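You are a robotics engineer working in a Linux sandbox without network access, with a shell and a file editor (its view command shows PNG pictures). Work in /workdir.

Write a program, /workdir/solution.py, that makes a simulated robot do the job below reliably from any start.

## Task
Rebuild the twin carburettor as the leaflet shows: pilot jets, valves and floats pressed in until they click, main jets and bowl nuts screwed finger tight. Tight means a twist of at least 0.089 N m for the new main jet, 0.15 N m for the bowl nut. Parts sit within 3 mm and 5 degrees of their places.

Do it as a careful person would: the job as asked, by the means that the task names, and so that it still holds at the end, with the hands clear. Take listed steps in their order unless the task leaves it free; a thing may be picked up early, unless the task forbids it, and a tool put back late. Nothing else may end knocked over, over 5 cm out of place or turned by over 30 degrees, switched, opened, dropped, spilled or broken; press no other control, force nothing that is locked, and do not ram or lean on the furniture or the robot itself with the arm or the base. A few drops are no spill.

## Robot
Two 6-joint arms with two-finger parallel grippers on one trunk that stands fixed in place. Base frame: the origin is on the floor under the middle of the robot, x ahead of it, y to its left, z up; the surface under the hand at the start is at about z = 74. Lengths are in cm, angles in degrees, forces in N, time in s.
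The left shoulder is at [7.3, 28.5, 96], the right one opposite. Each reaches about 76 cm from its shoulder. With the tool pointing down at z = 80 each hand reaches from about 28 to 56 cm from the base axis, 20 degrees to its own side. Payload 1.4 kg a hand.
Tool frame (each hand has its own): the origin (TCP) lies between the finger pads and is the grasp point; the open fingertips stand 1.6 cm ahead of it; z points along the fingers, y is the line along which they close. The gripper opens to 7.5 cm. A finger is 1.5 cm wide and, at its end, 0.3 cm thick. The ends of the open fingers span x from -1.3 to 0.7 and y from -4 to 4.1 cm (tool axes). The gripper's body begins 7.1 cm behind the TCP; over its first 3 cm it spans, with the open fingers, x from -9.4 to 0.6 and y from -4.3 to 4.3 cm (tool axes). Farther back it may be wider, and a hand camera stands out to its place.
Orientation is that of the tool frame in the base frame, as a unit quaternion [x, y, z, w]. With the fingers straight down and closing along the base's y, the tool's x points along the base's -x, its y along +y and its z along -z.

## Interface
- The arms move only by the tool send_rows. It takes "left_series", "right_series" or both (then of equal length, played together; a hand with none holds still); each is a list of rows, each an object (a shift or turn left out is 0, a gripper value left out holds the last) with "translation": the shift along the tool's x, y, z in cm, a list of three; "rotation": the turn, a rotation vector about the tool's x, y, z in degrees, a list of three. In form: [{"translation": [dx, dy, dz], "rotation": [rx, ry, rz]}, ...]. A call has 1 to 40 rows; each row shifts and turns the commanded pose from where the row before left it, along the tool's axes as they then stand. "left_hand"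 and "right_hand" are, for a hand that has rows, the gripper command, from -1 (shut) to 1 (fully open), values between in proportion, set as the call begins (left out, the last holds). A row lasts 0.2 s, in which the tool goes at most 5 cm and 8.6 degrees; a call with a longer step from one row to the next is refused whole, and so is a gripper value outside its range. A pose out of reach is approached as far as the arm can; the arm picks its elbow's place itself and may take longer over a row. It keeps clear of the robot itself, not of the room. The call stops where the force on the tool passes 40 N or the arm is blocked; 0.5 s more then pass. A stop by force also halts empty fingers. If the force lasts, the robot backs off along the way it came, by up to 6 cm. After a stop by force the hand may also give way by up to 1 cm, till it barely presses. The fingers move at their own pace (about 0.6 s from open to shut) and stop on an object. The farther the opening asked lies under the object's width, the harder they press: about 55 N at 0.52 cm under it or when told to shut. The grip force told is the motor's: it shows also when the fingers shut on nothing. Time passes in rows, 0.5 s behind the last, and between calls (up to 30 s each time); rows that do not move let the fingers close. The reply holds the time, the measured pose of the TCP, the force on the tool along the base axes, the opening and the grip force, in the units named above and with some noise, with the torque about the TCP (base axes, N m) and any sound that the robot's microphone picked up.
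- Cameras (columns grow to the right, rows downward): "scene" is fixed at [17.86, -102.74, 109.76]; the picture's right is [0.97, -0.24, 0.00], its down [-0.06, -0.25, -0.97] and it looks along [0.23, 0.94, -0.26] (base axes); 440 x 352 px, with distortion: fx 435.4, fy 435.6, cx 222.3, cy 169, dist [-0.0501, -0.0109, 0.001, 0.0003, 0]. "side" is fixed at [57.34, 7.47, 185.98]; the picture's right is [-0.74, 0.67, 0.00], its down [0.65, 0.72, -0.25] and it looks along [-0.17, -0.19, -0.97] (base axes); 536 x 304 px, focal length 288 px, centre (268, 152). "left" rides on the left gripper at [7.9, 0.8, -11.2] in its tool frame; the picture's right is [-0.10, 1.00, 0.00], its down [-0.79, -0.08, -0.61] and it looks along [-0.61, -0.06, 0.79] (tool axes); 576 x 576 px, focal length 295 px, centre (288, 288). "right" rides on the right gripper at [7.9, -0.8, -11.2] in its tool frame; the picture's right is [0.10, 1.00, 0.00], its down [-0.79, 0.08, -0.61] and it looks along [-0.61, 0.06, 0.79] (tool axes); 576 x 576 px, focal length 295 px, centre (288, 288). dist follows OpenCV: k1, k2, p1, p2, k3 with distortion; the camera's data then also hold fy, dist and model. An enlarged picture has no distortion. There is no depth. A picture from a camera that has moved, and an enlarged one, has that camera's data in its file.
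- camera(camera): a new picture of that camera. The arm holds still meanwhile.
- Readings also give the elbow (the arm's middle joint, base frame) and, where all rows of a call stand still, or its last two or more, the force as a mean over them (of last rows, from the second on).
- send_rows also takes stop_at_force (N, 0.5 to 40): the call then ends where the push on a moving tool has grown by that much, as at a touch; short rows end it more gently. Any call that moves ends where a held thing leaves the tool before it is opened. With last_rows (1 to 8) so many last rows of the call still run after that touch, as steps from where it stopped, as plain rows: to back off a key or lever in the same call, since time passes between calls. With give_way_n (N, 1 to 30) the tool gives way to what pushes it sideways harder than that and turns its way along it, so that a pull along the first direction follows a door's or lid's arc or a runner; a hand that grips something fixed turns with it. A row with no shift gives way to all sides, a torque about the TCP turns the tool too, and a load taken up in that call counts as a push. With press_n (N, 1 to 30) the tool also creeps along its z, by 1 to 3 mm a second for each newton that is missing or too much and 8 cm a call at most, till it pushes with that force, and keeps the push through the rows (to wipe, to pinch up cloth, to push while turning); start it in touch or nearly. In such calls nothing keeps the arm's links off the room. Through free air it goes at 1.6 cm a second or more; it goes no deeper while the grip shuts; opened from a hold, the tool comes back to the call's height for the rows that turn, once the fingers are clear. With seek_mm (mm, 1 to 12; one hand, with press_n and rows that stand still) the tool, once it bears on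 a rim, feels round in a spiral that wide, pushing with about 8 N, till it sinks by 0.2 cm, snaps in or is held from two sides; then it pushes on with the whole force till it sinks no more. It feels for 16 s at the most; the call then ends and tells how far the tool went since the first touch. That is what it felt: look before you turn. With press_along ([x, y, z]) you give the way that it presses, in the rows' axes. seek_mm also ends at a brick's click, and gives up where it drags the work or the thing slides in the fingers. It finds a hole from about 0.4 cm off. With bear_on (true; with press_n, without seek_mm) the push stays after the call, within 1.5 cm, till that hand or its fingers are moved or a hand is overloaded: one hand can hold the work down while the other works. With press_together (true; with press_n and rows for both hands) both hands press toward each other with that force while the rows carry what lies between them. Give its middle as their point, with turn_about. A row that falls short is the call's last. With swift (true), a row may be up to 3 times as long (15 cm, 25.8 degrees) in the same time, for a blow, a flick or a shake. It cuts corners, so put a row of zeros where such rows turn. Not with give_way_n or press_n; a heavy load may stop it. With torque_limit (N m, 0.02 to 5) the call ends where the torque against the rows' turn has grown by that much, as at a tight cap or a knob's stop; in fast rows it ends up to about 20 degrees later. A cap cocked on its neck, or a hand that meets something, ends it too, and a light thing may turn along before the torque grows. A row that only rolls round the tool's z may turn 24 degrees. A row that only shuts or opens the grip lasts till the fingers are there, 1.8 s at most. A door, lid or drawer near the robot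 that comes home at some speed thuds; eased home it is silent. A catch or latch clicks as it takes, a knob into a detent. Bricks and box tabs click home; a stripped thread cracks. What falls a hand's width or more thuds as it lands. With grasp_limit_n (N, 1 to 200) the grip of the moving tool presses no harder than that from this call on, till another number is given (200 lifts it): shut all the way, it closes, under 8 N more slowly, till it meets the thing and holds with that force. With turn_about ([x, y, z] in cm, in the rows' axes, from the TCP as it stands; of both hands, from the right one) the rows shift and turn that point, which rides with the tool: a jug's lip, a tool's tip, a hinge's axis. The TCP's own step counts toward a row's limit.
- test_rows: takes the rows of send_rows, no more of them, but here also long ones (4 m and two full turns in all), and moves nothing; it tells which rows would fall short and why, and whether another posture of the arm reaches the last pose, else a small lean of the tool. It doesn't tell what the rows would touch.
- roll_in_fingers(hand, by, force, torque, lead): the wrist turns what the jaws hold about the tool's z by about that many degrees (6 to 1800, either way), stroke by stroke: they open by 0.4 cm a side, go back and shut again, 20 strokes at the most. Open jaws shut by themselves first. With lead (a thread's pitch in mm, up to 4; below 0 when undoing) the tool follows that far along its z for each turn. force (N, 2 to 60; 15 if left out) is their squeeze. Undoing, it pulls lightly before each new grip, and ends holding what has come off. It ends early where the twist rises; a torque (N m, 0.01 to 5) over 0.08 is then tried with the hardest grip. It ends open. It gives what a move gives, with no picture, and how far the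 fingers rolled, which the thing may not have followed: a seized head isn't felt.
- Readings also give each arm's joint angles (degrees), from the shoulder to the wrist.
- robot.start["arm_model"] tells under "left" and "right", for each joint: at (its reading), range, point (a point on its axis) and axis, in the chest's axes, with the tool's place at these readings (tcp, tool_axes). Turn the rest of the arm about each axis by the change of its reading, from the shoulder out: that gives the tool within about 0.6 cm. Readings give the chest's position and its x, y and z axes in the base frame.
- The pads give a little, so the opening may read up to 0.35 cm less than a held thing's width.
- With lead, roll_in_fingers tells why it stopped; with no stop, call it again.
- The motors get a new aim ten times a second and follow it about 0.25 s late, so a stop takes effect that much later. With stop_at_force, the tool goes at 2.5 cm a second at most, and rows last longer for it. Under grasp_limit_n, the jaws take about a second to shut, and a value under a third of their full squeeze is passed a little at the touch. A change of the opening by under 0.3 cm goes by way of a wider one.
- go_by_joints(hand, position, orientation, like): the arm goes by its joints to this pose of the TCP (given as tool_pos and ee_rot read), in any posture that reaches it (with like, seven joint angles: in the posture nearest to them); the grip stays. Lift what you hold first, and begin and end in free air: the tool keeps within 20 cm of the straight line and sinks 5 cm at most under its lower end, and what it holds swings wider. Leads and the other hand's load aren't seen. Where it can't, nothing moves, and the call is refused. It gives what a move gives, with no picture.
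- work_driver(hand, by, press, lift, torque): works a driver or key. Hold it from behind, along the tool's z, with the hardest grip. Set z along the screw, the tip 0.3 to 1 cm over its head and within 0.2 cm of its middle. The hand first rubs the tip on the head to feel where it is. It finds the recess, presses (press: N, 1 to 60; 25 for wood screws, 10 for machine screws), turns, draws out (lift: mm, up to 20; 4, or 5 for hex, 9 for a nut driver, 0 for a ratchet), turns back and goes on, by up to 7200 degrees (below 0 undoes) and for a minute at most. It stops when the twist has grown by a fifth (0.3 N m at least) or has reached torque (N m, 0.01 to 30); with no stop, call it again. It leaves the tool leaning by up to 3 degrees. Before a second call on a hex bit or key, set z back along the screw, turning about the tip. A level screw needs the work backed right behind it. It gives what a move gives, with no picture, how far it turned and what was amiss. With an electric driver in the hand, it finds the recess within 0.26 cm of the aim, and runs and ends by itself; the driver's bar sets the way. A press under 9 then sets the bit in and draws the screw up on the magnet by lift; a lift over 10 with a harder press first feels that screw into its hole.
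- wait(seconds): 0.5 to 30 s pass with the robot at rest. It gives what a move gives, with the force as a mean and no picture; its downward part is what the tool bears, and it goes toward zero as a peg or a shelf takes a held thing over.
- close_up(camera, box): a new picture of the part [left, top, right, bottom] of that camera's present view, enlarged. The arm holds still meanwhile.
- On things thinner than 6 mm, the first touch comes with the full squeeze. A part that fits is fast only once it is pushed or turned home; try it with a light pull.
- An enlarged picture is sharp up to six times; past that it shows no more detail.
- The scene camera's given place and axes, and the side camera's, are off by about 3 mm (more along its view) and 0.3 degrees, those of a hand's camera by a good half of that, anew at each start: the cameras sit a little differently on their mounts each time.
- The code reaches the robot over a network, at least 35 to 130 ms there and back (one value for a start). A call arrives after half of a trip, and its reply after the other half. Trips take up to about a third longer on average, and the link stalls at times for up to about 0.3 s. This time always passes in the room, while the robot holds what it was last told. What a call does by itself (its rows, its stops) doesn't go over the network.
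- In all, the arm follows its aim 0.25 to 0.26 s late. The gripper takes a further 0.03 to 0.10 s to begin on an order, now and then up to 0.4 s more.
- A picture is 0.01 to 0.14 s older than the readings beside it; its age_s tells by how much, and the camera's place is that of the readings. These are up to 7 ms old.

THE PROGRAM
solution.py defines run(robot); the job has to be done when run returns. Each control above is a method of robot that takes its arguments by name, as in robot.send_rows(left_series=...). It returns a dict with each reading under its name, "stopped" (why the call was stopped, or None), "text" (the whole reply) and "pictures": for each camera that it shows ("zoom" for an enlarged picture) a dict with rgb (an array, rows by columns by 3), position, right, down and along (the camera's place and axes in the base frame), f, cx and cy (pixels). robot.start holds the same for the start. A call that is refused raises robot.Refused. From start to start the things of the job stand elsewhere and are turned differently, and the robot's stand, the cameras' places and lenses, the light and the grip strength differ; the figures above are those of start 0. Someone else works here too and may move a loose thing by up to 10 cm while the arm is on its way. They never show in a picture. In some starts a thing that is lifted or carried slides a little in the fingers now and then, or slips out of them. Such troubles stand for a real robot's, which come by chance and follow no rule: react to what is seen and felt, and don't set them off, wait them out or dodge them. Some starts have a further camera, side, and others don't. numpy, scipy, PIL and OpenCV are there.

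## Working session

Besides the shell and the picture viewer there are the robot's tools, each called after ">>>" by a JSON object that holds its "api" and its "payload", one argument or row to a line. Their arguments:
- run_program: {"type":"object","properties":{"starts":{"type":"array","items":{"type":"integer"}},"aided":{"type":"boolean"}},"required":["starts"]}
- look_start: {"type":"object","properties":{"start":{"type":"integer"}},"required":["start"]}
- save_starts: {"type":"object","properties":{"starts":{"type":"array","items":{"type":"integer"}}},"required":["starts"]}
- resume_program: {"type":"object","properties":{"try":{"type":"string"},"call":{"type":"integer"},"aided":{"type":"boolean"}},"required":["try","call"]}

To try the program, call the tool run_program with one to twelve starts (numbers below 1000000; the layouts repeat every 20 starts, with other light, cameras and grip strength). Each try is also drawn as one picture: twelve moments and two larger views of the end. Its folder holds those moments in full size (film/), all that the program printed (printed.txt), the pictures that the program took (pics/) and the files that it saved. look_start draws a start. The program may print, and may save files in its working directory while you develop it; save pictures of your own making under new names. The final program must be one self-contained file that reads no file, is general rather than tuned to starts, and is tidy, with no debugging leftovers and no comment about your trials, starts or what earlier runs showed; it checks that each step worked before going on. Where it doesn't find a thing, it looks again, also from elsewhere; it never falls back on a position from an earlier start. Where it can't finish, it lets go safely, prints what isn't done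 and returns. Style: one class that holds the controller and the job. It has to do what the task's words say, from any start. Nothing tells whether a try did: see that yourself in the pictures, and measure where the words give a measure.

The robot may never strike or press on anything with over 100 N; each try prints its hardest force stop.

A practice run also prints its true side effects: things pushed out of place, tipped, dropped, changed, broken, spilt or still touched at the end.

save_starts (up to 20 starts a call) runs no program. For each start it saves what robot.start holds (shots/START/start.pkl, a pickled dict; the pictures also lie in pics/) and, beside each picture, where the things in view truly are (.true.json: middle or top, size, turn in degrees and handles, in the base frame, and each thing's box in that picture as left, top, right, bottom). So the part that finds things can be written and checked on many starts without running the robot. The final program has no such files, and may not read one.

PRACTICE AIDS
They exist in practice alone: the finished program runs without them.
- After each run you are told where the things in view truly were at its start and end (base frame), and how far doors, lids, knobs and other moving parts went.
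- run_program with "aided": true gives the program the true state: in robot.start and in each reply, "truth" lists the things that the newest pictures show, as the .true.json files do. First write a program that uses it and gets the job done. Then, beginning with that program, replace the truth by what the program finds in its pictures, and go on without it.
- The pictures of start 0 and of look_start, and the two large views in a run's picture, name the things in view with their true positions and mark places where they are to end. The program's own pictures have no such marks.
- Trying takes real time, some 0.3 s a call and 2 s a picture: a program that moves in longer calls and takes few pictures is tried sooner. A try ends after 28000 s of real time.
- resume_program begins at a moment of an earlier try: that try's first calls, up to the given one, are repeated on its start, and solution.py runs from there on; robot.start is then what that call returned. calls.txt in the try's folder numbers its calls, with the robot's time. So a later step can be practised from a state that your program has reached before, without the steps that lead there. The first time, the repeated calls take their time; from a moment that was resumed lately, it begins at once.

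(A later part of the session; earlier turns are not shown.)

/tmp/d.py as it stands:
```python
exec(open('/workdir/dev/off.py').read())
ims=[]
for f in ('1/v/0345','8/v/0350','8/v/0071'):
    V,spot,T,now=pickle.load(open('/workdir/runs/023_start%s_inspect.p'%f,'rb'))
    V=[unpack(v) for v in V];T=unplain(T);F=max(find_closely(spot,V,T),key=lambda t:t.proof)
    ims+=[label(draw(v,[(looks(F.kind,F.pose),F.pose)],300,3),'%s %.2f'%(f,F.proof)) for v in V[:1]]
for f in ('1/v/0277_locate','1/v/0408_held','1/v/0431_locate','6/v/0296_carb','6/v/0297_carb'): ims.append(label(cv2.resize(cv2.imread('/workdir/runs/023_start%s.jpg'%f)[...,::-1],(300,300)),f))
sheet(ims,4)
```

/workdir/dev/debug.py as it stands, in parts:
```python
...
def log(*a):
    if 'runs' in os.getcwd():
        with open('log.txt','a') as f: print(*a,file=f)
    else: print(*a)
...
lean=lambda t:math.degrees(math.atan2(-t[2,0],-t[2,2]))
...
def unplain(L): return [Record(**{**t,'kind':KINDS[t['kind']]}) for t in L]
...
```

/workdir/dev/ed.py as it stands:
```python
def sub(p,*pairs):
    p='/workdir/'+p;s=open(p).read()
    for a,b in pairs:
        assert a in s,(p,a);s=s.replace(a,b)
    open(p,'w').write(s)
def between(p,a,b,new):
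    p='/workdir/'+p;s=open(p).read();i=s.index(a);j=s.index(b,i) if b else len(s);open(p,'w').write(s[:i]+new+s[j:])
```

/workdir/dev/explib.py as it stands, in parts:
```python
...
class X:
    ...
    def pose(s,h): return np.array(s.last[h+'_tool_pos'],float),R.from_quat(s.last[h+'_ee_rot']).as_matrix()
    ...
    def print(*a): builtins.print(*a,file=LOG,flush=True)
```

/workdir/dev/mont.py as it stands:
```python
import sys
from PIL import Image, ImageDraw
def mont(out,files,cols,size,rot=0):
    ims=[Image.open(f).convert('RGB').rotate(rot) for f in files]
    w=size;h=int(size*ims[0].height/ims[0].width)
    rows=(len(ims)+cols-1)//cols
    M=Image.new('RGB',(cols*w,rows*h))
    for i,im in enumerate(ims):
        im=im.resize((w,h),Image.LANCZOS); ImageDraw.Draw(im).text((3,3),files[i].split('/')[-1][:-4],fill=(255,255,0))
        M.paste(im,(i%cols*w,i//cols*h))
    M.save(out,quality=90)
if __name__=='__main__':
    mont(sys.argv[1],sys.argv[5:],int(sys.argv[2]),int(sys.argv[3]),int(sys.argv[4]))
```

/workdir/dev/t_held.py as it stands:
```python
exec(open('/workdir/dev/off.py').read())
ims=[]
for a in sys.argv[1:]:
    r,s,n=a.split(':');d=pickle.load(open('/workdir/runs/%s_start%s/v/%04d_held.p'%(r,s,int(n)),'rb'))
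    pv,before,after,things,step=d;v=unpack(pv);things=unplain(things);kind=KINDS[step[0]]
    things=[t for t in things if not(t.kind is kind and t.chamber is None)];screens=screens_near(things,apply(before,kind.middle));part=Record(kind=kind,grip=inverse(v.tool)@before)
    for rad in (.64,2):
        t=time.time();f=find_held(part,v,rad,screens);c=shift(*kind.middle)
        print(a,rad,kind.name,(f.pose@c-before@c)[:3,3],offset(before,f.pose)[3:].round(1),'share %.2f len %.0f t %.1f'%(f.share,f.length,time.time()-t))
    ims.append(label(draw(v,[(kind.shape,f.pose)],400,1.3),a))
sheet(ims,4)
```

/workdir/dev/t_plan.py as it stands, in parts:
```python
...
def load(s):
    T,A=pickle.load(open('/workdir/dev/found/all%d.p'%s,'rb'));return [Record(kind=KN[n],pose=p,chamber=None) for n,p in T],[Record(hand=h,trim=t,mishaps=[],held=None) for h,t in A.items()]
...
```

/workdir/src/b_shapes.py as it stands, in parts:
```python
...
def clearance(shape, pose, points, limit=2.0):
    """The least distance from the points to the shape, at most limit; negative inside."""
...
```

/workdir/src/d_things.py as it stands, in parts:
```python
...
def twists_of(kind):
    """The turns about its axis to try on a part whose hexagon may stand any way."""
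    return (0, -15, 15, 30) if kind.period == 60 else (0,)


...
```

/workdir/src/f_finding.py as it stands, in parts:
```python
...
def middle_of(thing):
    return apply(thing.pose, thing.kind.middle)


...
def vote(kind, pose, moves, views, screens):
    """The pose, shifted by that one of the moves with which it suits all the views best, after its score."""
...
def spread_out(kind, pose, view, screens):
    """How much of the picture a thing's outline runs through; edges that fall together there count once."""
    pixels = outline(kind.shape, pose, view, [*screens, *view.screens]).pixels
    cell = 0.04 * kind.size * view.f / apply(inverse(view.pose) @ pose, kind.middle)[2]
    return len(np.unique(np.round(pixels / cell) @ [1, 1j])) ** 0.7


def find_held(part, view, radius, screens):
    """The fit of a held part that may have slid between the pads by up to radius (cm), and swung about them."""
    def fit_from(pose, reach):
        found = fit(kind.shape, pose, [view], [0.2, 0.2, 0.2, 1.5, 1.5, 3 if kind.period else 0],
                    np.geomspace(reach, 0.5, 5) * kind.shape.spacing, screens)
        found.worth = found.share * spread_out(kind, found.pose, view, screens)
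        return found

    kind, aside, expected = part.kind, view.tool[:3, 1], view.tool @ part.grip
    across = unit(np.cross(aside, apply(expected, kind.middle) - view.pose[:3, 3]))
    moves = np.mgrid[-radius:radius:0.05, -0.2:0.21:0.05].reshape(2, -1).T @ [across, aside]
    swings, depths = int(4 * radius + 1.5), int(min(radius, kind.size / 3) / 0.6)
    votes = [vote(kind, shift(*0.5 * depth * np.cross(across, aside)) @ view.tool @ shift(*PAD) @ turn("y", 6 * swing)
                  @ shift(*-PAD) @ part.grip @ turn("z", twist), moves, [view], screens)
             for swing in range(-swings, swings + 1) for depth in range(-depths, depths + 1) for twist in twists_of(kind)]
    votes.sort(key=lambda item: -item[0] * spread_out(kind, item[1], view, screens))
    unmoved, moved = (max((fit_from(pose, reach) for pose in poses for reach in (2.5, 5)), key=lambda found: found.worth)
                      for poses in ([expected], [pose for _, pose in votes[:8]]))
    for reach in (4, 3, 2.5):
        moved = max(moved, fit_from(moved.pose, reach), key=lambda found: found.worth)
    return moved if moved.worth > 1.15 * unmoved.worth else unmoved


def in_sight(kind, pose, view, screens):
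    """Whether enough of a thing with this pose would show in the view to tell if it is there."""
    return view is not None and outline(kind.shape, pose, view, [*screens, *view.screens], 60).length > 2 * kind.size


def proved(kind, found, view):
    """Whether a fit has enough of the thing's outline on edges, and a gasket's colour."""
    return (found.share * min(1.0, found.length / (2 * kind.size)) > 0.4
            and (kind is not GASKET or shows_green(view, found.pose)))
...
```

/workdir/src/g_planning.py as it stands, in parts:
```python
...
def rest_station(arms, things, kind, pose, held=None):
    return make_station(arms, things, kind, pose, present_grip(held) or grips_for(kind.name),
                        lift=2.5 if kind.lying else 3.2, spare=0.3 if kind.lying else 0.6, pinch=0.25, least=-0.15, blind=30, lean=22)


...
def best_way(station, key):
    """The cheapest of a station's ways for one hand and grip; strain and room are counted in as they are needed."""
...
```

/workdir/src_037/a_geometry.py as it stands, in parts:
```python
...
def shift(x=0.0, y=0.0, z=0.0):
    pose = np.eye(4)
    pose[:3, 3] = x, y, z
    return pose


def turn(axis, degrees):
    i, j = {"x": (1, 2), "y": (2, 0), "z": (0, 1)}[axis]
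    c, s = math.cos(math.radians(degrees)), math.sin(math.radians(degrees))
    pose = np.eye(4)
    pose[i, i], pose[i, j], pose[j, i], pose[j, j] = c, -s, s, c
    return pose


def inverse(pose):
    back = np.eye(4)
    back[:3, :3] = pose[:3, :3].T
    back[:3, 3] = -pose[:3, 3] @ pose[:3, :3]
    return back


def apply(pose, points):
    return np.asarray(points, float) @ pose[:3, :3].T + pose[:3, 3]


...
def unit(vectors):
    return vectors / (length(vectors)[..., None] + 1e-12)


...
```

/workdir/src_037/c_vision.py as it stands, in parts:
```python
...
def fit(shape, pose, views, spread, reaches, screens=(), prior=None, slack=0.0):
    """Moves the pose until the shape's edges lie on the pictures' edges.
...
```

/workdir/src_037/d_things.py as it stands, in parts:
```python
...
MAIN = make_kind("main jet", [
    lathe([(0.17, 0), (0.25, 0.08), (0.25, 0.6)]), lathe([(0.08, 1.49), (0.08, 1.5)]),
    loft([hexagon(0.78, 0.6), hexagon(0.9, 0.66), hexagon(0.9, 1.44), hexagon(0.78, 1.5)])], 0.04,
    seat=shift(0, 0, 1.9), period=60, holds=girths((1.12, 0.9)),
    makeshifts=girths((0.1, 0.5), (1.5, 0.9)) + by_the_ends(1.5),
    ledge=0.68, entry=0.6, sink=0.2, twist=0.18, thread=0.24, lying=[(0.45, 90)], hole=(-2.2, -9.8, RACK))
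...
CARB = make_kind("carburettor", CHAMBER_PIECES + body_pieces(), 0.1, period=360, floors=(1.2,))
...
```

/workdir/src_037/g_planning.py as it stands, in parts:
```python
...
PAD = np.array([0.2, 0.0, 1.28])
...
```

```bash
cd /workdir; cat > /tmp/e.py <<'E'
exec(open('/workdir/dev/ed.py').read())
between('src/f_finding.py','def find_held','def in_sight','''def find_held(part, view, radius, screens):
    """The fit of a held part that may have slid between the pads by up to radius (cm), and swung about them."""
    def slipped(pose, slide, depth, swing):
        pivot = view.tool @ shift(*PAD)
        return shift(*slide * across + depth * np.cross(across, aside)) @ pivot @ turn("y", swing) @ inverse(pivot) @ pose

    def fit_from(pose, reach=3):
        found = fit(kind.shape, pose, [view], [0.2, 0.2, 0.2, 1.5, 1.5, 3 if kind.period else 0],
                    np.geomspace(reach, 0.5, 4) * kind.shape.spacing, screens)
        found.share *= min(1.0, spread_out(kind, found.pose, view, screens) / enough)
        return found

    def best(fits, count):
        return sorted(fits, key=lambda found: -found.share)[:count]

    kind, aside, expected, chance = part.kind, view.tool[:3, 1], view.tool @ part.grip, np.random.default_rng(0)
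    across = unit(np.cross(aside, apply(expected, kind.middle) - view.pose[:3, 3]))
    enough = 0.9 * spread_out(kind, expected, view, screens)
    moves = np.mgrid[-radius:radius:0.05, -0.2:0.21:0.05].reshape(2, -1).T @ [across, aside]
    swings, depths = int(4 * radius + 1), int(min(radius, kind.size / 5) / 0.6)
    fits = [fit_from(max((vote(kind, slipped(expected, 0, depth / 2, 6 * swing) @ turn("z", twist), moves, [view], screens)
                          for twist in twists_of(kind)), key=lambda item: item[0])[1])
            for swing in range(-swings, swings + 1) for depth in range(-depths, depths + 1)]
    for count in (6, 3, 2, 1):
        fits += [fit_from(slipped(one.pose, *step))
                 for one in best(fits, count) for step in [(0, 0, 0), *chance.normal(0, [0.1, 0.3, 3], (3, 3))]]
    unmoved, = best([fit_from(expected @ turn("z", twist), reach) for twist in twists_of(kind) for reach in (2.5, 5)], 1)
    return max(unmoved, *best(fits, 1), key=lambda found: found.share * (1.15 if found is unmoved else 1))


''')
sub('src/f_finding.py',(" @ [1, 1j])) ** 0.7"," @ [1, 1j]))"))
E
python /tmp/e.py; rm -f pics/m.jpg; python dev/t_held.py 037:63:1094 037:63:1096 037:69:577 034:57:919 034:54:923 037:72:666 034:56:915 026:6:833
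```

```text
037:63:1094 0.64 bowl [-0.19  0.12 -1.03] [-0.6 -0.3 -0.2] share 0.60 len 102 t 1.2
037:63:1094 2 bowl [-0.19  0.12 -1.03] [-0.6 -0.3 -0.1] share 0.60 len 101 t 3.1
037:63:1096 0.64 bowl [ 0.58 -0.16  0.77] [-2.8 -0.1  1.1] share 0.65 len 91 t 1.1
037:63:1096 2 bowl [ 0.36 -0.21  1.15] [-2.8 -0.1 -0.4] share 0.56 len 66 t 3.1
037:69:577 0.64 float valve [ 0.02 -0.04  0.05] [-3.2  0.3 -0. ] share 0.71 len 14 t 1.1
037:69:577 2 float valve [ 0.02 -0.04  0.05] [-3.2  0.3 -0. ] share 0.71 len 14 t 1.6
034:57:919 0.64 gasket [-0.44  0.16  0.51] [-13.3  -0.4  -0.2] share 0.23 len 64 t 1.0
034:57:919 2 gasket [-0.91  0.17  1.75] [-28.   -0.2   0.6] share 0.27 len 66 t 2.7
034:54:923 0.64 bowl [ 0.08  0.01 -0.57] [-0.6  0.2  0.2] share 0.55 len 101 t 1.3
034:54:923 2 bowl [ 0.08  0.01 -0.57] [-0.6  0.2  0.2] share 0.55 len 101 t 3.3
037:72:666 0.64 float valve [0.05 0.05 0.16] [ 0.2  7.8 -0. ] share 0.67 len 13 t 1.0
037:72:666 2 float valve [0.04 0.05 0.18] [0.3 7.5 0.1] share 0.68 len 13 t 1.2
034:56:915 0.64 bowl nut [-0.07 -0.    0.09] [ 0.4  0.9 15.5] share 0.61 len 34 t 1.0
034:56:915 2 bowl nut [-0.07 -0.    0.09] [ 0.4  0.9 15.5] share 0.61 len 34 t 1.5
026:6:833 0.64 bowl [-0.13  0.02 -0.55] [ 1.  -0.4 -0.1] share 0.53 len 87 t 1.0
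026:6:833 2 bowl [-0.12  0.02 -0.55] [ 1.  -0.4 -0.1] share 0.53 len 87 t 3.1
```

```bash
cd /workdir; cat > /tmp/e.py <<'E'
exec(open('/workdir/dev/ed.py').read())
u='''    unmoved, = best([fit_from(expected @ turn("z", twist), reach) for twist in twists_of(kind) for reach in (2.5, 5)], 1)
'''
sub('src/f_finding.py',(u,''),('''    moves = np.mgrid[-radius:radius''',u+'''    if unmoved.share > 0.62:
        return unmoved
    moves = np.mgrid[-radius:radius'''))
E
python /tmp/e.py; cat dev/t_drop.py; for s in 63 64 65 66 67 69 72 77 78; do echo "== $s $(grep DROP runs/037_start$s/log.txt)"; done; dev/lg 037 65 437 520 200; dev/lg 037 77 1341 1435 200;  dev/lg 037 66 188 600 130 | grep -E "INSPECT|FOUND|PLAN" | head -50
```

```text
# t_drop.py RUN FROM TO starts.. : find things again in saved surveys, save, and plan gaskets and nuts
exec(open('/workdir/dev/off.py').read())
for s in sys.argv[4:]:
  for f in sorted(glob.glob('/workdir/runs/%s_start%s/v/*_survey.p'%(sys.argv[1],s))):
    n=int(os.path.basename(f)[:4])
    if not int(sys.argv[2])<n<int(sys.argv[3]): continue
    if not os.path.exists(f+'.things'):
        V,T,truth,drops=pickle.load(open(f,'rb'));V=[unpack(v) for v in V];T=[t for t in unplain(T) if t.kind.seat is None or t.chamber is not None]
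        for v in V: prepare(v)
        find_things(V,T);pickle.dump(plain(T),open(f+'.things','wb'))
    T=unplain(pickle.load(open(f+'.things','rb')));d=pickle.load(open(glob.glob(os.path.dirname(f)+'/../state_*')[0],'rb'))
    arms=[Record(hand=h,trim=a['trim'],mishaps=[],held=None) for h,a in d['arms'].items()]
    for p in T:
        if p.kind in(GASKET,NUT) and p.chamber is None:
            t0=time.time();seat=min((T[1].pose@c@p.kind.seat for c in CHAMBERS),key=lambda x:length((x-p.pose)[:3,3]))
            c=best_chain(arms,[t for t in T if t is not p and (t.kind.seat is None or t.kind in (BOWL,NUT,GASKET))],p,seat,3)
            print(s,p.kind.name,middle_of(p).round(1),'tilt %.0f proof %.2f cost %.0f'%(angle(p.pose[:3,2],UP),p.proof,c.cost),*['[%s w%.1f %.0f/%.2f>%.0f/%.2f@%.1f]'%(k.hand[0],k.take.width,lean(k.take.tool),k.take.room,lean(k.leave.tool),k.leave.room,k.end.pose[2,3]-74) for k in c.carries],'%.0fs'%(time.time()-t0),flush=True)
== 63 DROP ('pilot jet', array([ 50.83, -27.01,  86.09]))
== 64 DROP ('float valve', array([ 38.04, -12.69,  87.89]))
== 65 DROP ('main jet', array([ 39.62, -29.54,  82.64]))
== 66 DROP ('pilot jet', array([ 52.78, -20.63,  89.67]))
== 67 DROP ('float valve', array([ 29.78, -24.45,  91.23]))
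== 69 DROP ('pilot jet', array([37.89, -2.7 , 92.59]))
== 72 DROP ('pilot jet', array([ 39.62, -19.1 ,  89.41]))
== 77 DROP ('main jet', array([49.53, -5.98, 87.98]))
== 78 DROP ('pilot jet', array([ 31.53, -22.17,  89.22]))
437 t663 SETBACK dropped on purpose
440 t667 ===== main jet 1 1
495 t761 FOUND [] []
495 t761 OBSTACLE float
497 t791 locate [-.03 .01 .05] [ .3 . -.1] share .74 len 76.0
499 t793 settled 2 [ .09 -.04 .14]
501 t795 settled 2 [-. .07 .08]
502 t795 locate [ .1 .02 -.03] [-.1 .1 . ] share .63 len 76.8
505 t797 settled 3 [-.03 .02 -.01]
506 t799 shut 4.62 28.2 [. 1.03 1.41]
507 t800 bring 2.17 1.01 [ 50. 46. -. 37. 7. -40.]
509 t806 held [-.01 -.07 .04] [ .2 .3 -. ] share .67 len 74.0
509 t806 bring 1.19 .97 [ 50. 46. -. 37. 6. -40.]
511 t808 settled 2 [.03 .04 .03]
512 t810 lower 0 [. .04] h .06 tilt .2 F [.5, .7, 3.1] Tz .02 op 4.62
513 t812 lower 0 [ .08 -.02] h .05 tilt .1 F [-1.0, -1.3, 2.0] Tz .02 op 4.62
514 t814 lower 1.7 [ .06 -.01] h .00 tilt .1 F [-1.6, -.1, 6.4] Tz .02 op 4.62
517 t818 rose [ .09 -.03 2.73] 5.52
518 t818 locate [-.07 .07 -.02] [ .1 -.1 . ] share .73 len 77.2
518 t818 OBSTACLE None
518 t818 SETBACK the main jet cannot be brought to its seat
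1341 t2827 SETBACK dropped on purpose
1344 t2831 ===== main jet 1 1
1398 t2927 FOUND ['main jet', 'float valve'] [[50.1, -10.8, 74.6], [54.6, -10.5, 75.4], [29.7, 1.5, 74.6], [29.1, -4.2, 74.6], [67.2, -45.0, 74.6], [28.8, -11.1, 74.6], [30.9, 41.4, 74.6], [69.6, 33.3
1402 t2962 INSPECT [ 50.1 -10.8 74.6] 2 main jet .65 [ 50.5 -10.9 74.3] [-.8 .6 .2]; main jet .65 [ 50.5 -10.9 74.2] [-.8 .6 .2]; main jet .64 [ 50.4 -11. 74.5] [-.8 .6 .2];
1407 t2975 INSPECT [69.6 33.3 74.6] 2 float valve .12 [69. 32.7 74.6] [ 1. -. .]; float valve .04 [68.9 32.7 74.6] [-1. . .];
1412 t2989 INSPECT [ 28.5 -17.4 74.6] 2
1417 t3002 INSPECT [30.9 41.4 74.6] 2
1421 t3009 INSPECT [30.6 36.9 74.6] 2
1425 t3017 INSPECT [65.1 48. 74.6] 2 float valve .05 [64.4 47.5 74.8] [ 1. .2 -.2]; float valve .05 [64.4 47.5 74.8] [ 1. .2 -.2]; float valve -.03 [64. 47.4 74.8] [-1. -.2 . ];
1430 t3028 INSPECT [ 26.1 -70.2 74.6] 2
1434 t3038 INSPECT [ 28.8 -11.1 74.6] 2
1434 t3038 OBSTACLE None
1434 t3038 SETBACK the main jet cannot be brought to its seat
246 t441 FOUND ['pilot jet'] [[53.4, -23.1, 75.4], [51.9, 25.8, 74.6], [61.5, 35.1, 74.6], [30.9, -.3, 74.6], [30.6, 20.7, 74.6], 
250 t474 INSPECT [51.9 25.8 74.6] 2 pilot jet .31 [53.1 26.7 74.3] [ .7 -.7 . ]; pilot jet .26 [53.1 26.8 74.3] [-.7 .7 -. ]; pilo
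254 t481 INSPECT [61.5 35.1 74.6] 2 pilot jet .23 [61.7 35.7 74.4] [-.2 -1. -. ]; pilot jet .13 [61.7 35.1 74.4] [ .4 .9 -. ];
258 t491 INSPECT [30.9 -.3 74.6] 2
262 t498 INSPECT [30.6 20.7 74.6] 2
267 t509 INSPECT [ 30.6 -36. 74.6] 2
272 t520 INSPECT [30.9 27.3 74.6] 2
277 t538 INSPECT [30.6 -9. 74.6] 2
281 t548 INSPECT [ 30.6 -34.2 74.6] 2
285 t555 INSPECT [ 30.6 -33. 74.6] 2
290 t568 INSPECT [30.6 6.3 74.6] 2
294 t576 INSPECT [30.9 23.4 74.6] 2
362 t690 FOUND ['pilot jet'] [[61.5, 34.8, 74.6], [36.0, 19.8, 77.0], [62.4, -3.6, 75.4], [62.7, -18.3, 74.6], [30.9, -.3, 74.6], 
366 t728 INSPECT [62.4 -3.6 75.4] 2
371 t739 INSPECT [ 62.7 -18.3 74.6] 2
376 t752 INSPECT [61.5 34.8 74.6] 2 pilot jet .18 [62.3 34.3 74.3] [-.9 .4 . ]; pilot jet .18 [61.5 35. 74.3] [ .8 -.5 -.2];
381 t763 INSPECT [ 62.4 -21.6 74.6] 2 pilot jet .43 [ 61. -22.7 74.4] [ 1. -. -.]; pilot jet .42 [ 60.9 -22.7 74.5] [ 1. -. -.]; p
386 t778 INSPECT [30.6 -4.8 74.6] 2
391 t793 INSPECT [ 30.9 -12.6 74.6] 2
396 t806 INSPECT [64.8 36. 74.6] 2
400 t816 INSPECT [30.9 -.3 74.6] 2
404 t824 INSPECT [35.4 43.8 74.6] 2
408 t834 INSPECT [68.1 18.6 74.6] 2
412 t842 INSPECT [36.6 45. 74.6] 2
416 t852 INSPECT [30.9 31.5 74.6] 2
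420 t862 INSPECT [30.6 -7.2 74.6] 2
425 t876 INSPECT [ 69.6 -24. 74.6] 2
430 t890 INSPECT [30.6 39.9 74.6] 2 pilot jet .21 [29.9 38.3 75.4] [-.1 -1. .1]; pilot jet .19 [30. 38.6 75.2] [-.1 -1. .1]; pilot
497 t1003 FOUND ['pilot jet'] [[53.4, -23.1, 75.4], [61.5, 34.8, 74.6], [63.3, -4.5, 74.6], [66.6, 18.6, 74.6], [35.7, 44.7, 74.6]
501 t1041 INSPECT [ 53.4 -23.1 75.4] 2 pilot jet .66 [ 54.1 -21.8 75.2] [.7 .7 . ]; pilot jet .65 [ 54. -22. 75.4] [.7 .7 . ]; pil
501 t1041 PLAN [ 54. -22. 75.4] up .03 [r 47/-.06>45/.12 c20 @[ 37.7 -21.7 74.4]] [r -30/.04>60/.22 c22 @[ 54. -16.9 84.2]]
523 t1099 PLAN [ 38.5 -22.4 74.5] up .02 [r -29/.14>60/.22 c21 @[ 54. -16.9 84.2]]
561 t1159 PLAN [48.7 15.5 75.6] up 1.00 [r 35/.94>35/-.03 c20 @[57.8 -6.1 84.1]]
```

```bash
cd /workdir; cat > /tmp/a.py <<'E'
exec(open('/workdir/dev/off.py').read())
for r,n in (('65','0495'),('77','1434')):
    d=pickle.load(open(glob.glob('/workdir/runs/037_start%s/state_%s*'%(r,n))[0],'rb'));things=unplain(d['things']);arms=[Record(**a) for a in d['arms'].values()]
    carb=[t for t in things if t.kind is CARB][0]
    for p in things:
        if p.kind is MAIN and p.chamber is None:
            print(r,middle_of(p),p.pose[:3,2],p.proof,[(t.kind.name,apply(inverse(t.pose),middle_of(p)).round(1),(inverse(t.pose)@p.pose)[:3,2].round(1)) for t in things if t is not p and clearance(t.kind.shape,t.pose,[middle_of(p)],5)<5])
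            st=rest_station(arms,[t for t in things if t is not p],MAIN,p.pose);W=[best_way(st,k) for k in st.ways];W=[w for w in W if w.cost<1e9]
            print(len(W),[(w.arm.hand[0],w.width,round(lean(w.tool)),round(w.room,2),round(w.cost)) for w in W][:30])
E
python /tmp/a.py; cat dev/sv.py; cat dev/t_show.py | head -20; dev/lg 037 77 1590 1600; dev/lg 037 72 250 260 200
```

```text
65 [ 36.86 -31.33  75.52] [ 0. -0.  1.] 0.554304250473093 [('parts board', array([-3.1, -7.7,  1.7]), array([-0.,  0.,  1.])), ('float', array([ 1.9, -3.5,  0.8]), array([0., 0., 1.]))]
0 []
77 [ 50.49 -10.94  74.32] [-0.81  0.57  0.17] 0.6539816782898857 [('carburettor', array([13.2,  2.3,  0.3]), array([-0.2, -1. ,  0.2])), ('parts board', array([-11.5,   4.8,   0.3]), array([-0.5, -0.8,  0.2]))]
0 []
# sv.py RUN START:n,n : saved views with all things drawn
exec(open('/workdir/dev/off.py').read())
ims=[]
for a in sys.argv[2:]:
    s,ns=a.split(':')
    for n in ns.split(','):
        f=glob.glob('/workdir/runs/%s_start%s/v/%04d_*.p'%(sys.argv[1],s,int(n)))[0];d=pickle.load(open(f,'rb'))
        vs,T=(d[0],d[2]) if 'inspect' in f else ([d[0]],d[3])
        for v in map(unpack,vs):
            ims.append(label(draw(v,[(t.kind.shape,t.pose) for t in unplain(T) if t.kind is not STAND],380),s+' '+os.path.basename(f)))
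sheet(ims,min(4,len(ims)))
exec(open('/workdir/dev/off.py').read())
ims=[]
for a in sys.argv[1:]:
    V,spot,T,now=pickle.load(open(glob.glob('/workdir/runs/%s/v/%04d_inspect.p'%(a.split(':')[0],int(a.split(':')[1])))[0],'rb'));V=[unpack(v) for v in V];T=unplain(T)
    b=max(find_closely(spot,V,T),key=lambda t:t.proof)
    for v in V:
        g=find_again(b,v,.9,screens_near(T,spot));ims.append(label(draw(v,[(looks(b.kind,b.pose),g.pose)],190,1.6),'%s %.2f %.1f %s'%(b.kind.name[:4],g.share,g.length,'%.1f'%length((g.pose-b.pose)[:3,3]))))
sheet(ims,8)
1590 t3375 stroke 110 109.93 [-.13 -.13] h .02 tilt 1.0 F [-1.2, -2.8, 1.8] Tz -.03 op .92
1593 t3379 rose [.06 .15 2.1 ] 2.12
1595 t3384 locate [-.04 -.13 .19] [ . -.1 29.5] share .74 len 12.5
1597 t3387 held up 2 [-.09 .17 .47] [-3.1, -.9, -.4] [ .56 20.15 -39.31 27.95 -.76 .3 ]
1597 t3387 SETBACK something holds the hand up
1600 t3391 ===== main jet 1 3
256 t475 FOUND ['pilot jet'] [[54.0, 31.2, 74.6], [51.6, 30.6, 74.6], [57.3, 18.9, 74.6], [47.7, -24.9, 74.6], [20.7, -10.8, 74.6], [47.4, -22.5, 76.2], [59.1, 18.9, 74.6], [47.7, -20.4, 75.4]]
260 t507 INSPECT [54. 31.2 74.6] 2
```

```bash
cd /workdir; for f in runs/0{23,26,27,34,37}_start*/log.txt; do grep -B2 "SETBACK.*left the tool" $f | grep -v "#" | sed "s/  */ /g;s/: the held thing.*//" | cut -c1-60 | paste - - - | sed "s|^|${f:5:11} |"; done; dev/lg 037 77 205 226 | grep -E "PLAN|shut|bring|SETB"; grep -A1 "^223.*SETB" runs/037_start77/log.txt; dev/lg 037 77 226 720 150 | grep -E "PLAN|SETB|DONE" | head; dev/lg 037 67 205 230 | grep PLAN
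```

```text
023_start19 687 t1159 tighten 88.03 0.12 0.76	688 t1161 SETBACK stopped in row 3 (right hand)	
023_start5/ 961 t1365 bring 2.42 0.27 [ 20. 45. -32. 67. 3. -17.]	962 t1368 SETBACK stopped in row 9 (right hand)	
026_start15 639 t1046 bring 3.72 0.1 [-40. 48. -28. 54. 13. -41.]	640 t1048 SETBACK stopped in row 5 (left hand)	
026_start6/ 896 t1370 bring 2.87 0.2 [ 26. 48. -34. 46. 2. -3.]	897 t1371 SETBACK stopped in row 3 (right hand)	
027_start24 832 t1384 bring 4.84 -0.03 [ 36. 25. 10. 47. 5. -29.]	833 t1387 SETBACK stopped in row 11 (right hand)	
034_start40 438 t748 bring 5.97 0.06 [ 28. 52. -36. 59. 2. -8.]	439 t751 SETBACK stopped in row 11 (right hand)	
034_start46 886 t1370 shut 6.56 5.7 [ 0. -0.09 0.21]	887 t1372 SETBACK stopped in row 5 (right hand)	--
034_start46 1076 t1694 bring 7.99 0.34 [-41. 58. -41. 35. 26. -29.]	1077 t1697 SETBACK stopped in row 10 (left hand)	
034_start52 192 t360 bring 2.61 0.17 [ 19. 21. 13. 49. 8. -52.]	193 t366 SETBACK stopped in row 27 (right hand)	
037_start65 800 t1276 shut 5.56 26.4 [-0. -0. 1.75]	801 t1278 SETBACK stopped in row 5 (right hand)	
037_start67 1200 t2266 shut 1.6 28.7 [ 0.04 -0. 3.57]	1201 t2268 SETBACK stopped in row 4 (right hand)	--
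037_start67 1310 t2535 shut 1.6 27.8 [0. 0. 3.54]	1311 t2537 SETBACK stopped in row 4 (left hand)	
037_start69 1068 t1744 bring 4.45 0.36 [-33. 46. -29. 61. -16. 55.]	1069 t1746 SETBACK stopped in row 7 (left hand)	--
037_start69 1203 t1959 bring 2.88 0.28 [-33. 41. -25. 55. -9. 24.]	1204 t1961 SETBACK stopped in row 8 (left hand)	
037_start77 222 t377 bring 15.16 -0.07 [-24. 57. -43. 52. -3. 6.]	223 t379 SETBACK stopped in row 9 (left hand)	--
037_start77 1284 t2761 tighten 96.67 0.12 0.8	1285 t2762 SETBACK stopped in row 3 (left hand)	--
037_start77 1932 t3829 bring 5.38 0.4 [ 36. 50. -33. 56. -25. 53.]	1933 t3832 SETBACK stopped in row 12 (right hand)	
206 t340 PLAN [33.2 27.9 74.9] up 1.00 [l 25/1.03>25/.00 c13 @[56.8 6.9 84.1]]
221 t375 shut .84 39.6 [ .02 -. 1.65]
222 t377 bring 15.16 -.07 [-24. 57. -43. 52. -3. 6.]
223 t379 SETBACK stopped in row 9 (left hand): the held thing left the tool; the commanded pose is now the measured one
223 t379 SETBACK stopped in row 9 (left hand): the held thing left the tool; the commanded pose is now the measured one
   at left [40.5 24.8 85.9] lean 26 [-7.  8. 33. 24.  1. -6.] op 0.0
318 t598 PLAN [ 31.1 -26.4 74.5] up .04 [r 8/.29>10/.22 c5 @[38.1 3.1 74.5]] [l 50/.12>-40/.75 c13 @[53.3 32.6 74.8]] [l 25/1.07>25/.00 c13 @[56.6 6.7
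345 t665 PLAN [37.3 3.3 74.6] up .03 [l 48/.26>-40/.75 c12 @[53.3 32.6 74.8]] [l 25/1.07>25/.00 c13 @[56.6 6.7 84.1]]
348 t707 SETBACK the float valve is not where it was
437 t922 PLAN [37.4 -4.6 74.5] up .04 [l 18/.14>20/.12 c11 @[39.5 41.7 74.5]] [l 50/.12>-40/.70 c13 @[53.3 32.6 74.8]] [l 25/1.02>25/.00 c13 @[56.6 6.
460 t984 PLAN [39. 42.2 74.6] up .02 [l 49/.20>-40/.70 c12 @[53.3 32.6 74.8]] [l 25/1.02>25/.00 c13 @[56.6 6.7 84.1]]
462 t1017 SETBACK the float valve is not where it was
553 t1220 PLAN [39. 42.1 74.4] up .03 [l 33/.08>-55/.34 c15 @[37.7 32.6 77.4]] [l 25/.66>25/.00 c13 @[56.6 6.7 84.1]]
575 t1286 PLAN [37.9 32.6 78.3] up 1.00 [l 25/.70>25/.00 c13 @[56.6 6.7 84.1]]
609 t1332 DONE float valve 0 cpu 632 [([27.2, 27.4, .9], 180), ([57.2, 8.2, 84.8], 1)]
711 t1566 SETBACK the float valve is not seen in its place
214 t378 PLAN [ 21.7 -29.1 74.8] up 1.00 [r 5/.94>5/.11 c7 @[ 42.2 -11.3 84. ]]
```

```bash
cd /workdir; dev/lg 037 77 336 348 150; dev/lg 037 77 455 462 150;  dev/lg 037 72 1070 1087 150 | grep -v settled; dev/lg 037 77 1275 1290 150; dev/lg 037 78 186 200 | grep -E "DONE|====|SEATED"; rm -f pics/m.jpg; python dev/mont.py pics/m.jpg 4 400 0 runs/037_start77/v/0{345_locate,348_fail,462_locate}.jpg runs/037_start77/v/1933_fail.jpg
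```

```text
337 t654 held [ .15 -. -.04] [-.4 -1. -. ] share .71 len 9.1
337 t654 bring 2.31 .24 [ 46. 52. -11. 42. -7. 45.]
338 t656 settled 1 [.11 .07 .08]
339 t658 lower 0 [-.04 -.11] h .01 tilt .2 F [-.1, .5, -.9] Tz .03 op .84
340 t659 lower 0 [-.03 -.1 ] h -.07 tilt .2 F [-.9, -.5, 2.5] Tz .05 op .84
341 t661 lower 1.7 [-.09 -.03] h -.13 tilt .2 F [-.6, -.4, 5.4] Tz -.02 op .84
344 t665 rose [-.07 -.02 2.74] 1.76
345 t665 locate [-.04 .07 .02] [-.5 -2.1 -. ] share .69 len 12.2
345 t665 PLAN [37.3 3.3 74.6] up .03 [l 48/.26>-40/.75 c12 @[53.3 32.6 74.8]] [l 25/1.07>25/.00 c13 @[56.6 6.7 84.1]]
348 t707 locate [ 2.37 -.55 .15] [ 3.9 -.6 -.2] share .06 len 8.2
348 t707 SETBACK the float valve is not where it was
455 t977 lower 0 [-.11 -.03] h -.01 tilt .4 F [-2.1, -.6, 4.1] Tz -.01 op .64
456 t979 lower 1.7 [-.12 .03] h -.05 tilt .4 F [-2.5, .0, 10.8] Tz .05 op .64
459 t984 rose [.01 .02 2.67] 1.64
460 t984 locate [. .23 .01] [ 1. -1.7 . ] share .74 len 11.2
460 t984 PLAN [39. 42.2 74.6] up .02 [l 49/.20>-40/.70 c12 @[53.3 32.6 74.8]] [l 25/1.02>25/.00 c13 @[56.6 6.7 84.1]]
462 t1017 locate [-.09 .09 -.18] [ 1.6 2.3 -. ] share .37 len 8.9
462 t1017 SETBACK the float valve is not where it was
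1071 t2029 rose [.2 .04 3.29] 7.35
1072 t2029 carb [ .03 -.07 -.01] [ . .1 -.1] share .67 len 233.6
1073 t2029 locate [ . .06 -. ] [ .2 -.1 -. ] share .81 len 65.2
1073 t2029 SEATED? [-.06 . -. .15 -.12 -.01]
1073 t2029 DONE gasket 1 cpu 283 [([41.5, -8.9, 84.9], 0), ([40.7, -19.8, 84.9], 0)]
1073 t2029 ===== bowl 0 0
1073 t2029 PLAN [42.9 23.8 76.1] up 1.00 [l 15/1.50>20/.37 c6 @[42. -8.3 84.9]]
1076 t2038 locate [ .09 .02 -.05] [-.3 .7 .2] share .63 len 110.5
1081 t2043 locate [ .02 -.03 .03] [-.1 .1 -.1] share .61 len 109.1
1083 t2045 shut 5.57 25.6 [ . -.03 1.76]
1084 t2047 bring 5.15 .34 [-48. 58. -49. 67. 14. -43.]
1086 t2052 held [-.01 -.03 .07] [-. -1.1 .3] share .54 len 101.9
1086 t2052 SETBACK the bowl lies awkwardly in the fingers
1275 t2750 tighten 69.67 .09 .76
1276 t2751 tighten 72.67 .13 .76
1277 t2753 tighten 75.67 .12 .76
1278 t2754 tighten 78.67 .15 .76
1279 t2755 tighten 81.67 .17 .76
1280 t2756 tighten 84.67 .14 .76
1281 t2757 tighten 87.67 .19 .76
1282 t2758 tighten 90.67 .14 .8
1283 t2760 tighten 93.67 .12 .8
1284 t2761 tighten 96.67 .12 .8
 # 1285 send_rows stopped in row 3 (left hand): the held thing left the tool; the commanded pose is now the measured one []
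1285 t2762 SETBACK stopped in row 3 (left hand): the held thing left the tool; the commanded pose is now the measured one
1288 t2766 ===== main jet 0 1
1290 t2770 locate [-.16 -.03 -.05] [ .1 -.2 -19. ] share .72 len 12.1
190 t313 SEATED? [.04 .03 .04 .02 .23 . ]
190 t313 DONE pilot jet 0 cpu 46 [([40.5, -5.5, 85.4], 0), ([27.4, -24.5, 75.1], 0)]
190 t313 ===== pilot jet 0 1
```

View /workdir/pics/m.jpg

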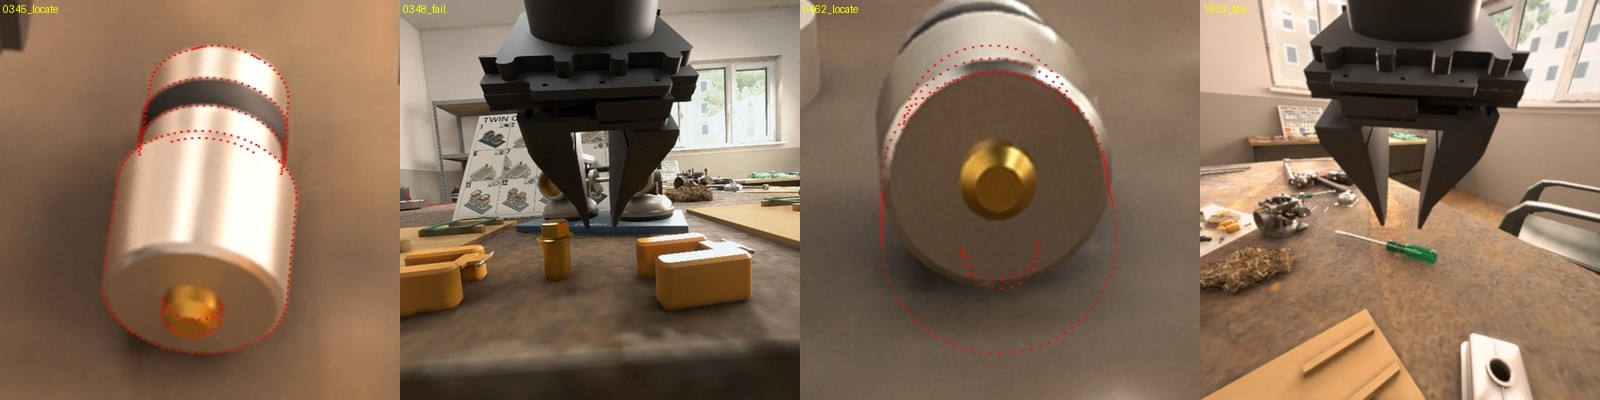

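```bash
cd /workdir; cat > /tmp/a.py <<'E'
import re,glob,numpy as np
free=[]
for f in sorted(glob.glob('/workdir/runs/0[23][467]_start*/log.txt')):
    step='';seq=[];g=0;fr=[]
    for l in open(f):
        if '=====' in l: step=l.split('=====')[1].strip();fr=[]
        if not step.startswith('main'): continue
        w=l.split()
        if ' shut ' in l: g=w[4]
        if ' tighten ' in l: seq.append((float(w[4]),float(w[5])))
        if ' stroke ' in l or 'left the tool' in l:
            if seq: print(f[14:-8].replace('_start',':'),g,'free %.3f'%np.mean(fr[:-1] or [0]),' '.join('%d'%round(100*s[0]) for s in seq),'op',seq[0][1],seq[-1][1])
            elif 'Tz' in l: free.append(float(l.split('Tz')[1].split()[0]));fr.append(free[-1])
            seq=[]
print(np.mean(free),np.std(free),len(free))
E
python /tmp/a.py | sed 's/\b0\././g'
```

```text
026:1 48.3 free .020 7 13 19 14 19 20 op .79 .79
026:1 47.8 free .033 10 10 14 12 17 16 16 21 20 op .79 .79
026:10 49.4 free .000 9 14 12 16 15 op .78 .78
026:10 50.0 free .000 10 14 16 18 21 30 op .78 .78
026:10 50.0 free .008 10 11 10 12 17 14 20 19 op .78 .78
026:15 47.8 free -.002 10 12 op .78 .78
026:15 48.8 free -.002 8 13 16 17 20 14 20 22 op .78 .78
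026:15 47.7 free .010 8 11 13 13 18 15 18 19 op .78 .78
026:15 48.7 free .010 13 20 19 op .78 .78
026:6 45.5 free .003 23 23 op .8 .8
026:6 45.8 free .020 7 14 12 17 17 14 16 20 20 op .78 .8
027:24 54.9 free .023 8 11 7 7 13 13 22 19 op .78 .78
027:24 55.0 free .035 8 13 13 11 14 15 18 17 19 20 op .78 .78
027:30 50.0 free -.010 10 11 14 13 17 17 14 16 20 21 op .78 .8
027:30 49.7 free .016 7 13 12 11 10 18 15 20 21 op .78 .8
027:31 47.8 free .003 6 7 6 14 10 13 op .8 .8
027:31 48.0 free .003 10 18 18 18 25 27 op .8 .8
027:31 46.7 free .018 9 10 15 14 12 14 16 15 21 23 op .8 .8
027:32 46.0 free .015 10 9 11 op .78 .78
027:32 46.0 free .015 10 15 20 18 20 20 op .78 .79
027:32 46.2 free .012 5 11 10 14 14 18 23 21 op .78 .79
034:40 55.4 free .033 11 11 13 16 17 18 18 22 26 op .78 .78
034:40 55.2 free .026 9 10 7 14 14 18 18 18 32 23 op .78 .78
034:46 45.7 free .028 8 12 9 10 16 15 11 16 20 18 20 19 op .78 .8
034:46 45.5 free .014 10 11 9 13 13 15 20 16 21 13 31 26 op .78 .79
034:54 50.8 free .021 13 12 11 11 13 19 16 17 22 21 op .78 .78
034:54 50.4 free .020 7 14 13 28 17 17 16 22 21 op .78 .78
034:56 50.8 free .028 11 9 11 12 15 15 17 16 19 22 op .78 .78
034:56 50.9 free .013 7 9 11 12 15 22 21 op .78 .78
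034:57 46.2 free .016 9 23 13 12 12 15 14 16 18 18 22 19 op .79 .82
034:57 46.1 free .030 7 12 14 13 13 16 23 20 op .79 .79
037:63 53.9 free .014 10 6 10 12 11 12 15 19 14 19 22 op .78 .78
037:63 53.9 free .019 5 15 15 14 12 17 18 21 18 27 24 op .78 .78
037:64 55.3 free .017 8 10 12 11 14 14 17 9 20 19 op .78 .78
037:65 46.6 free .023 7 10 13 14 16 16 19 23 op .78 .8
037:66 46.2 free .024 9 12 14 12 16 19 17 18 20 15 24 23 op .78 .81
037:66 46.0 free .020 7 9 11 16 17 17 15 16 17 16 27 24 op .78 .81
037:67 48.3 free .038 13 18 23 18 21 18 22 23 op .77 .8
037:67 47.9 free .018 8 14 14 13 17 15 22 20 op .77 .8
037:69 53.0 free .014 7 12 11 14 op .77 .77
037:69 53.4 free .014 8 16 19 20 op .77 .77
037:69 52.8 free .003 12 12 13 15 22 20 op .77 .77
037:72 46.8 free .015 12 13 15 14 17 14 18 19 19 op .78 .8
037:72 46.3 free .052 13 11 7 14 11 14 18 17 26 15 18 22 22 op .78 .82
037:77 46.4 free .020 9 13 12 15 17 14 19 14 12 12 op .76 .8
037:77 46.3 free .000 14 18 20 30 op .8 .8
037:77 46.3 free .000 16 19 26 op .8 .8
037:77 45.3 free .027 12 7 11 9 13 18 16 16 30 15 18 op .8 .8
037:77 45.4 free .027 13 20 23 op .8 .8
037:78 46.1 free .030 9 10 13 12 18 17 16 22 23 op .78 .78
037:78 46.1 free .012 5 13 15 15 14 15 21 20 op .78 .78
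.020210526315789474 .02487776209974307 285
```

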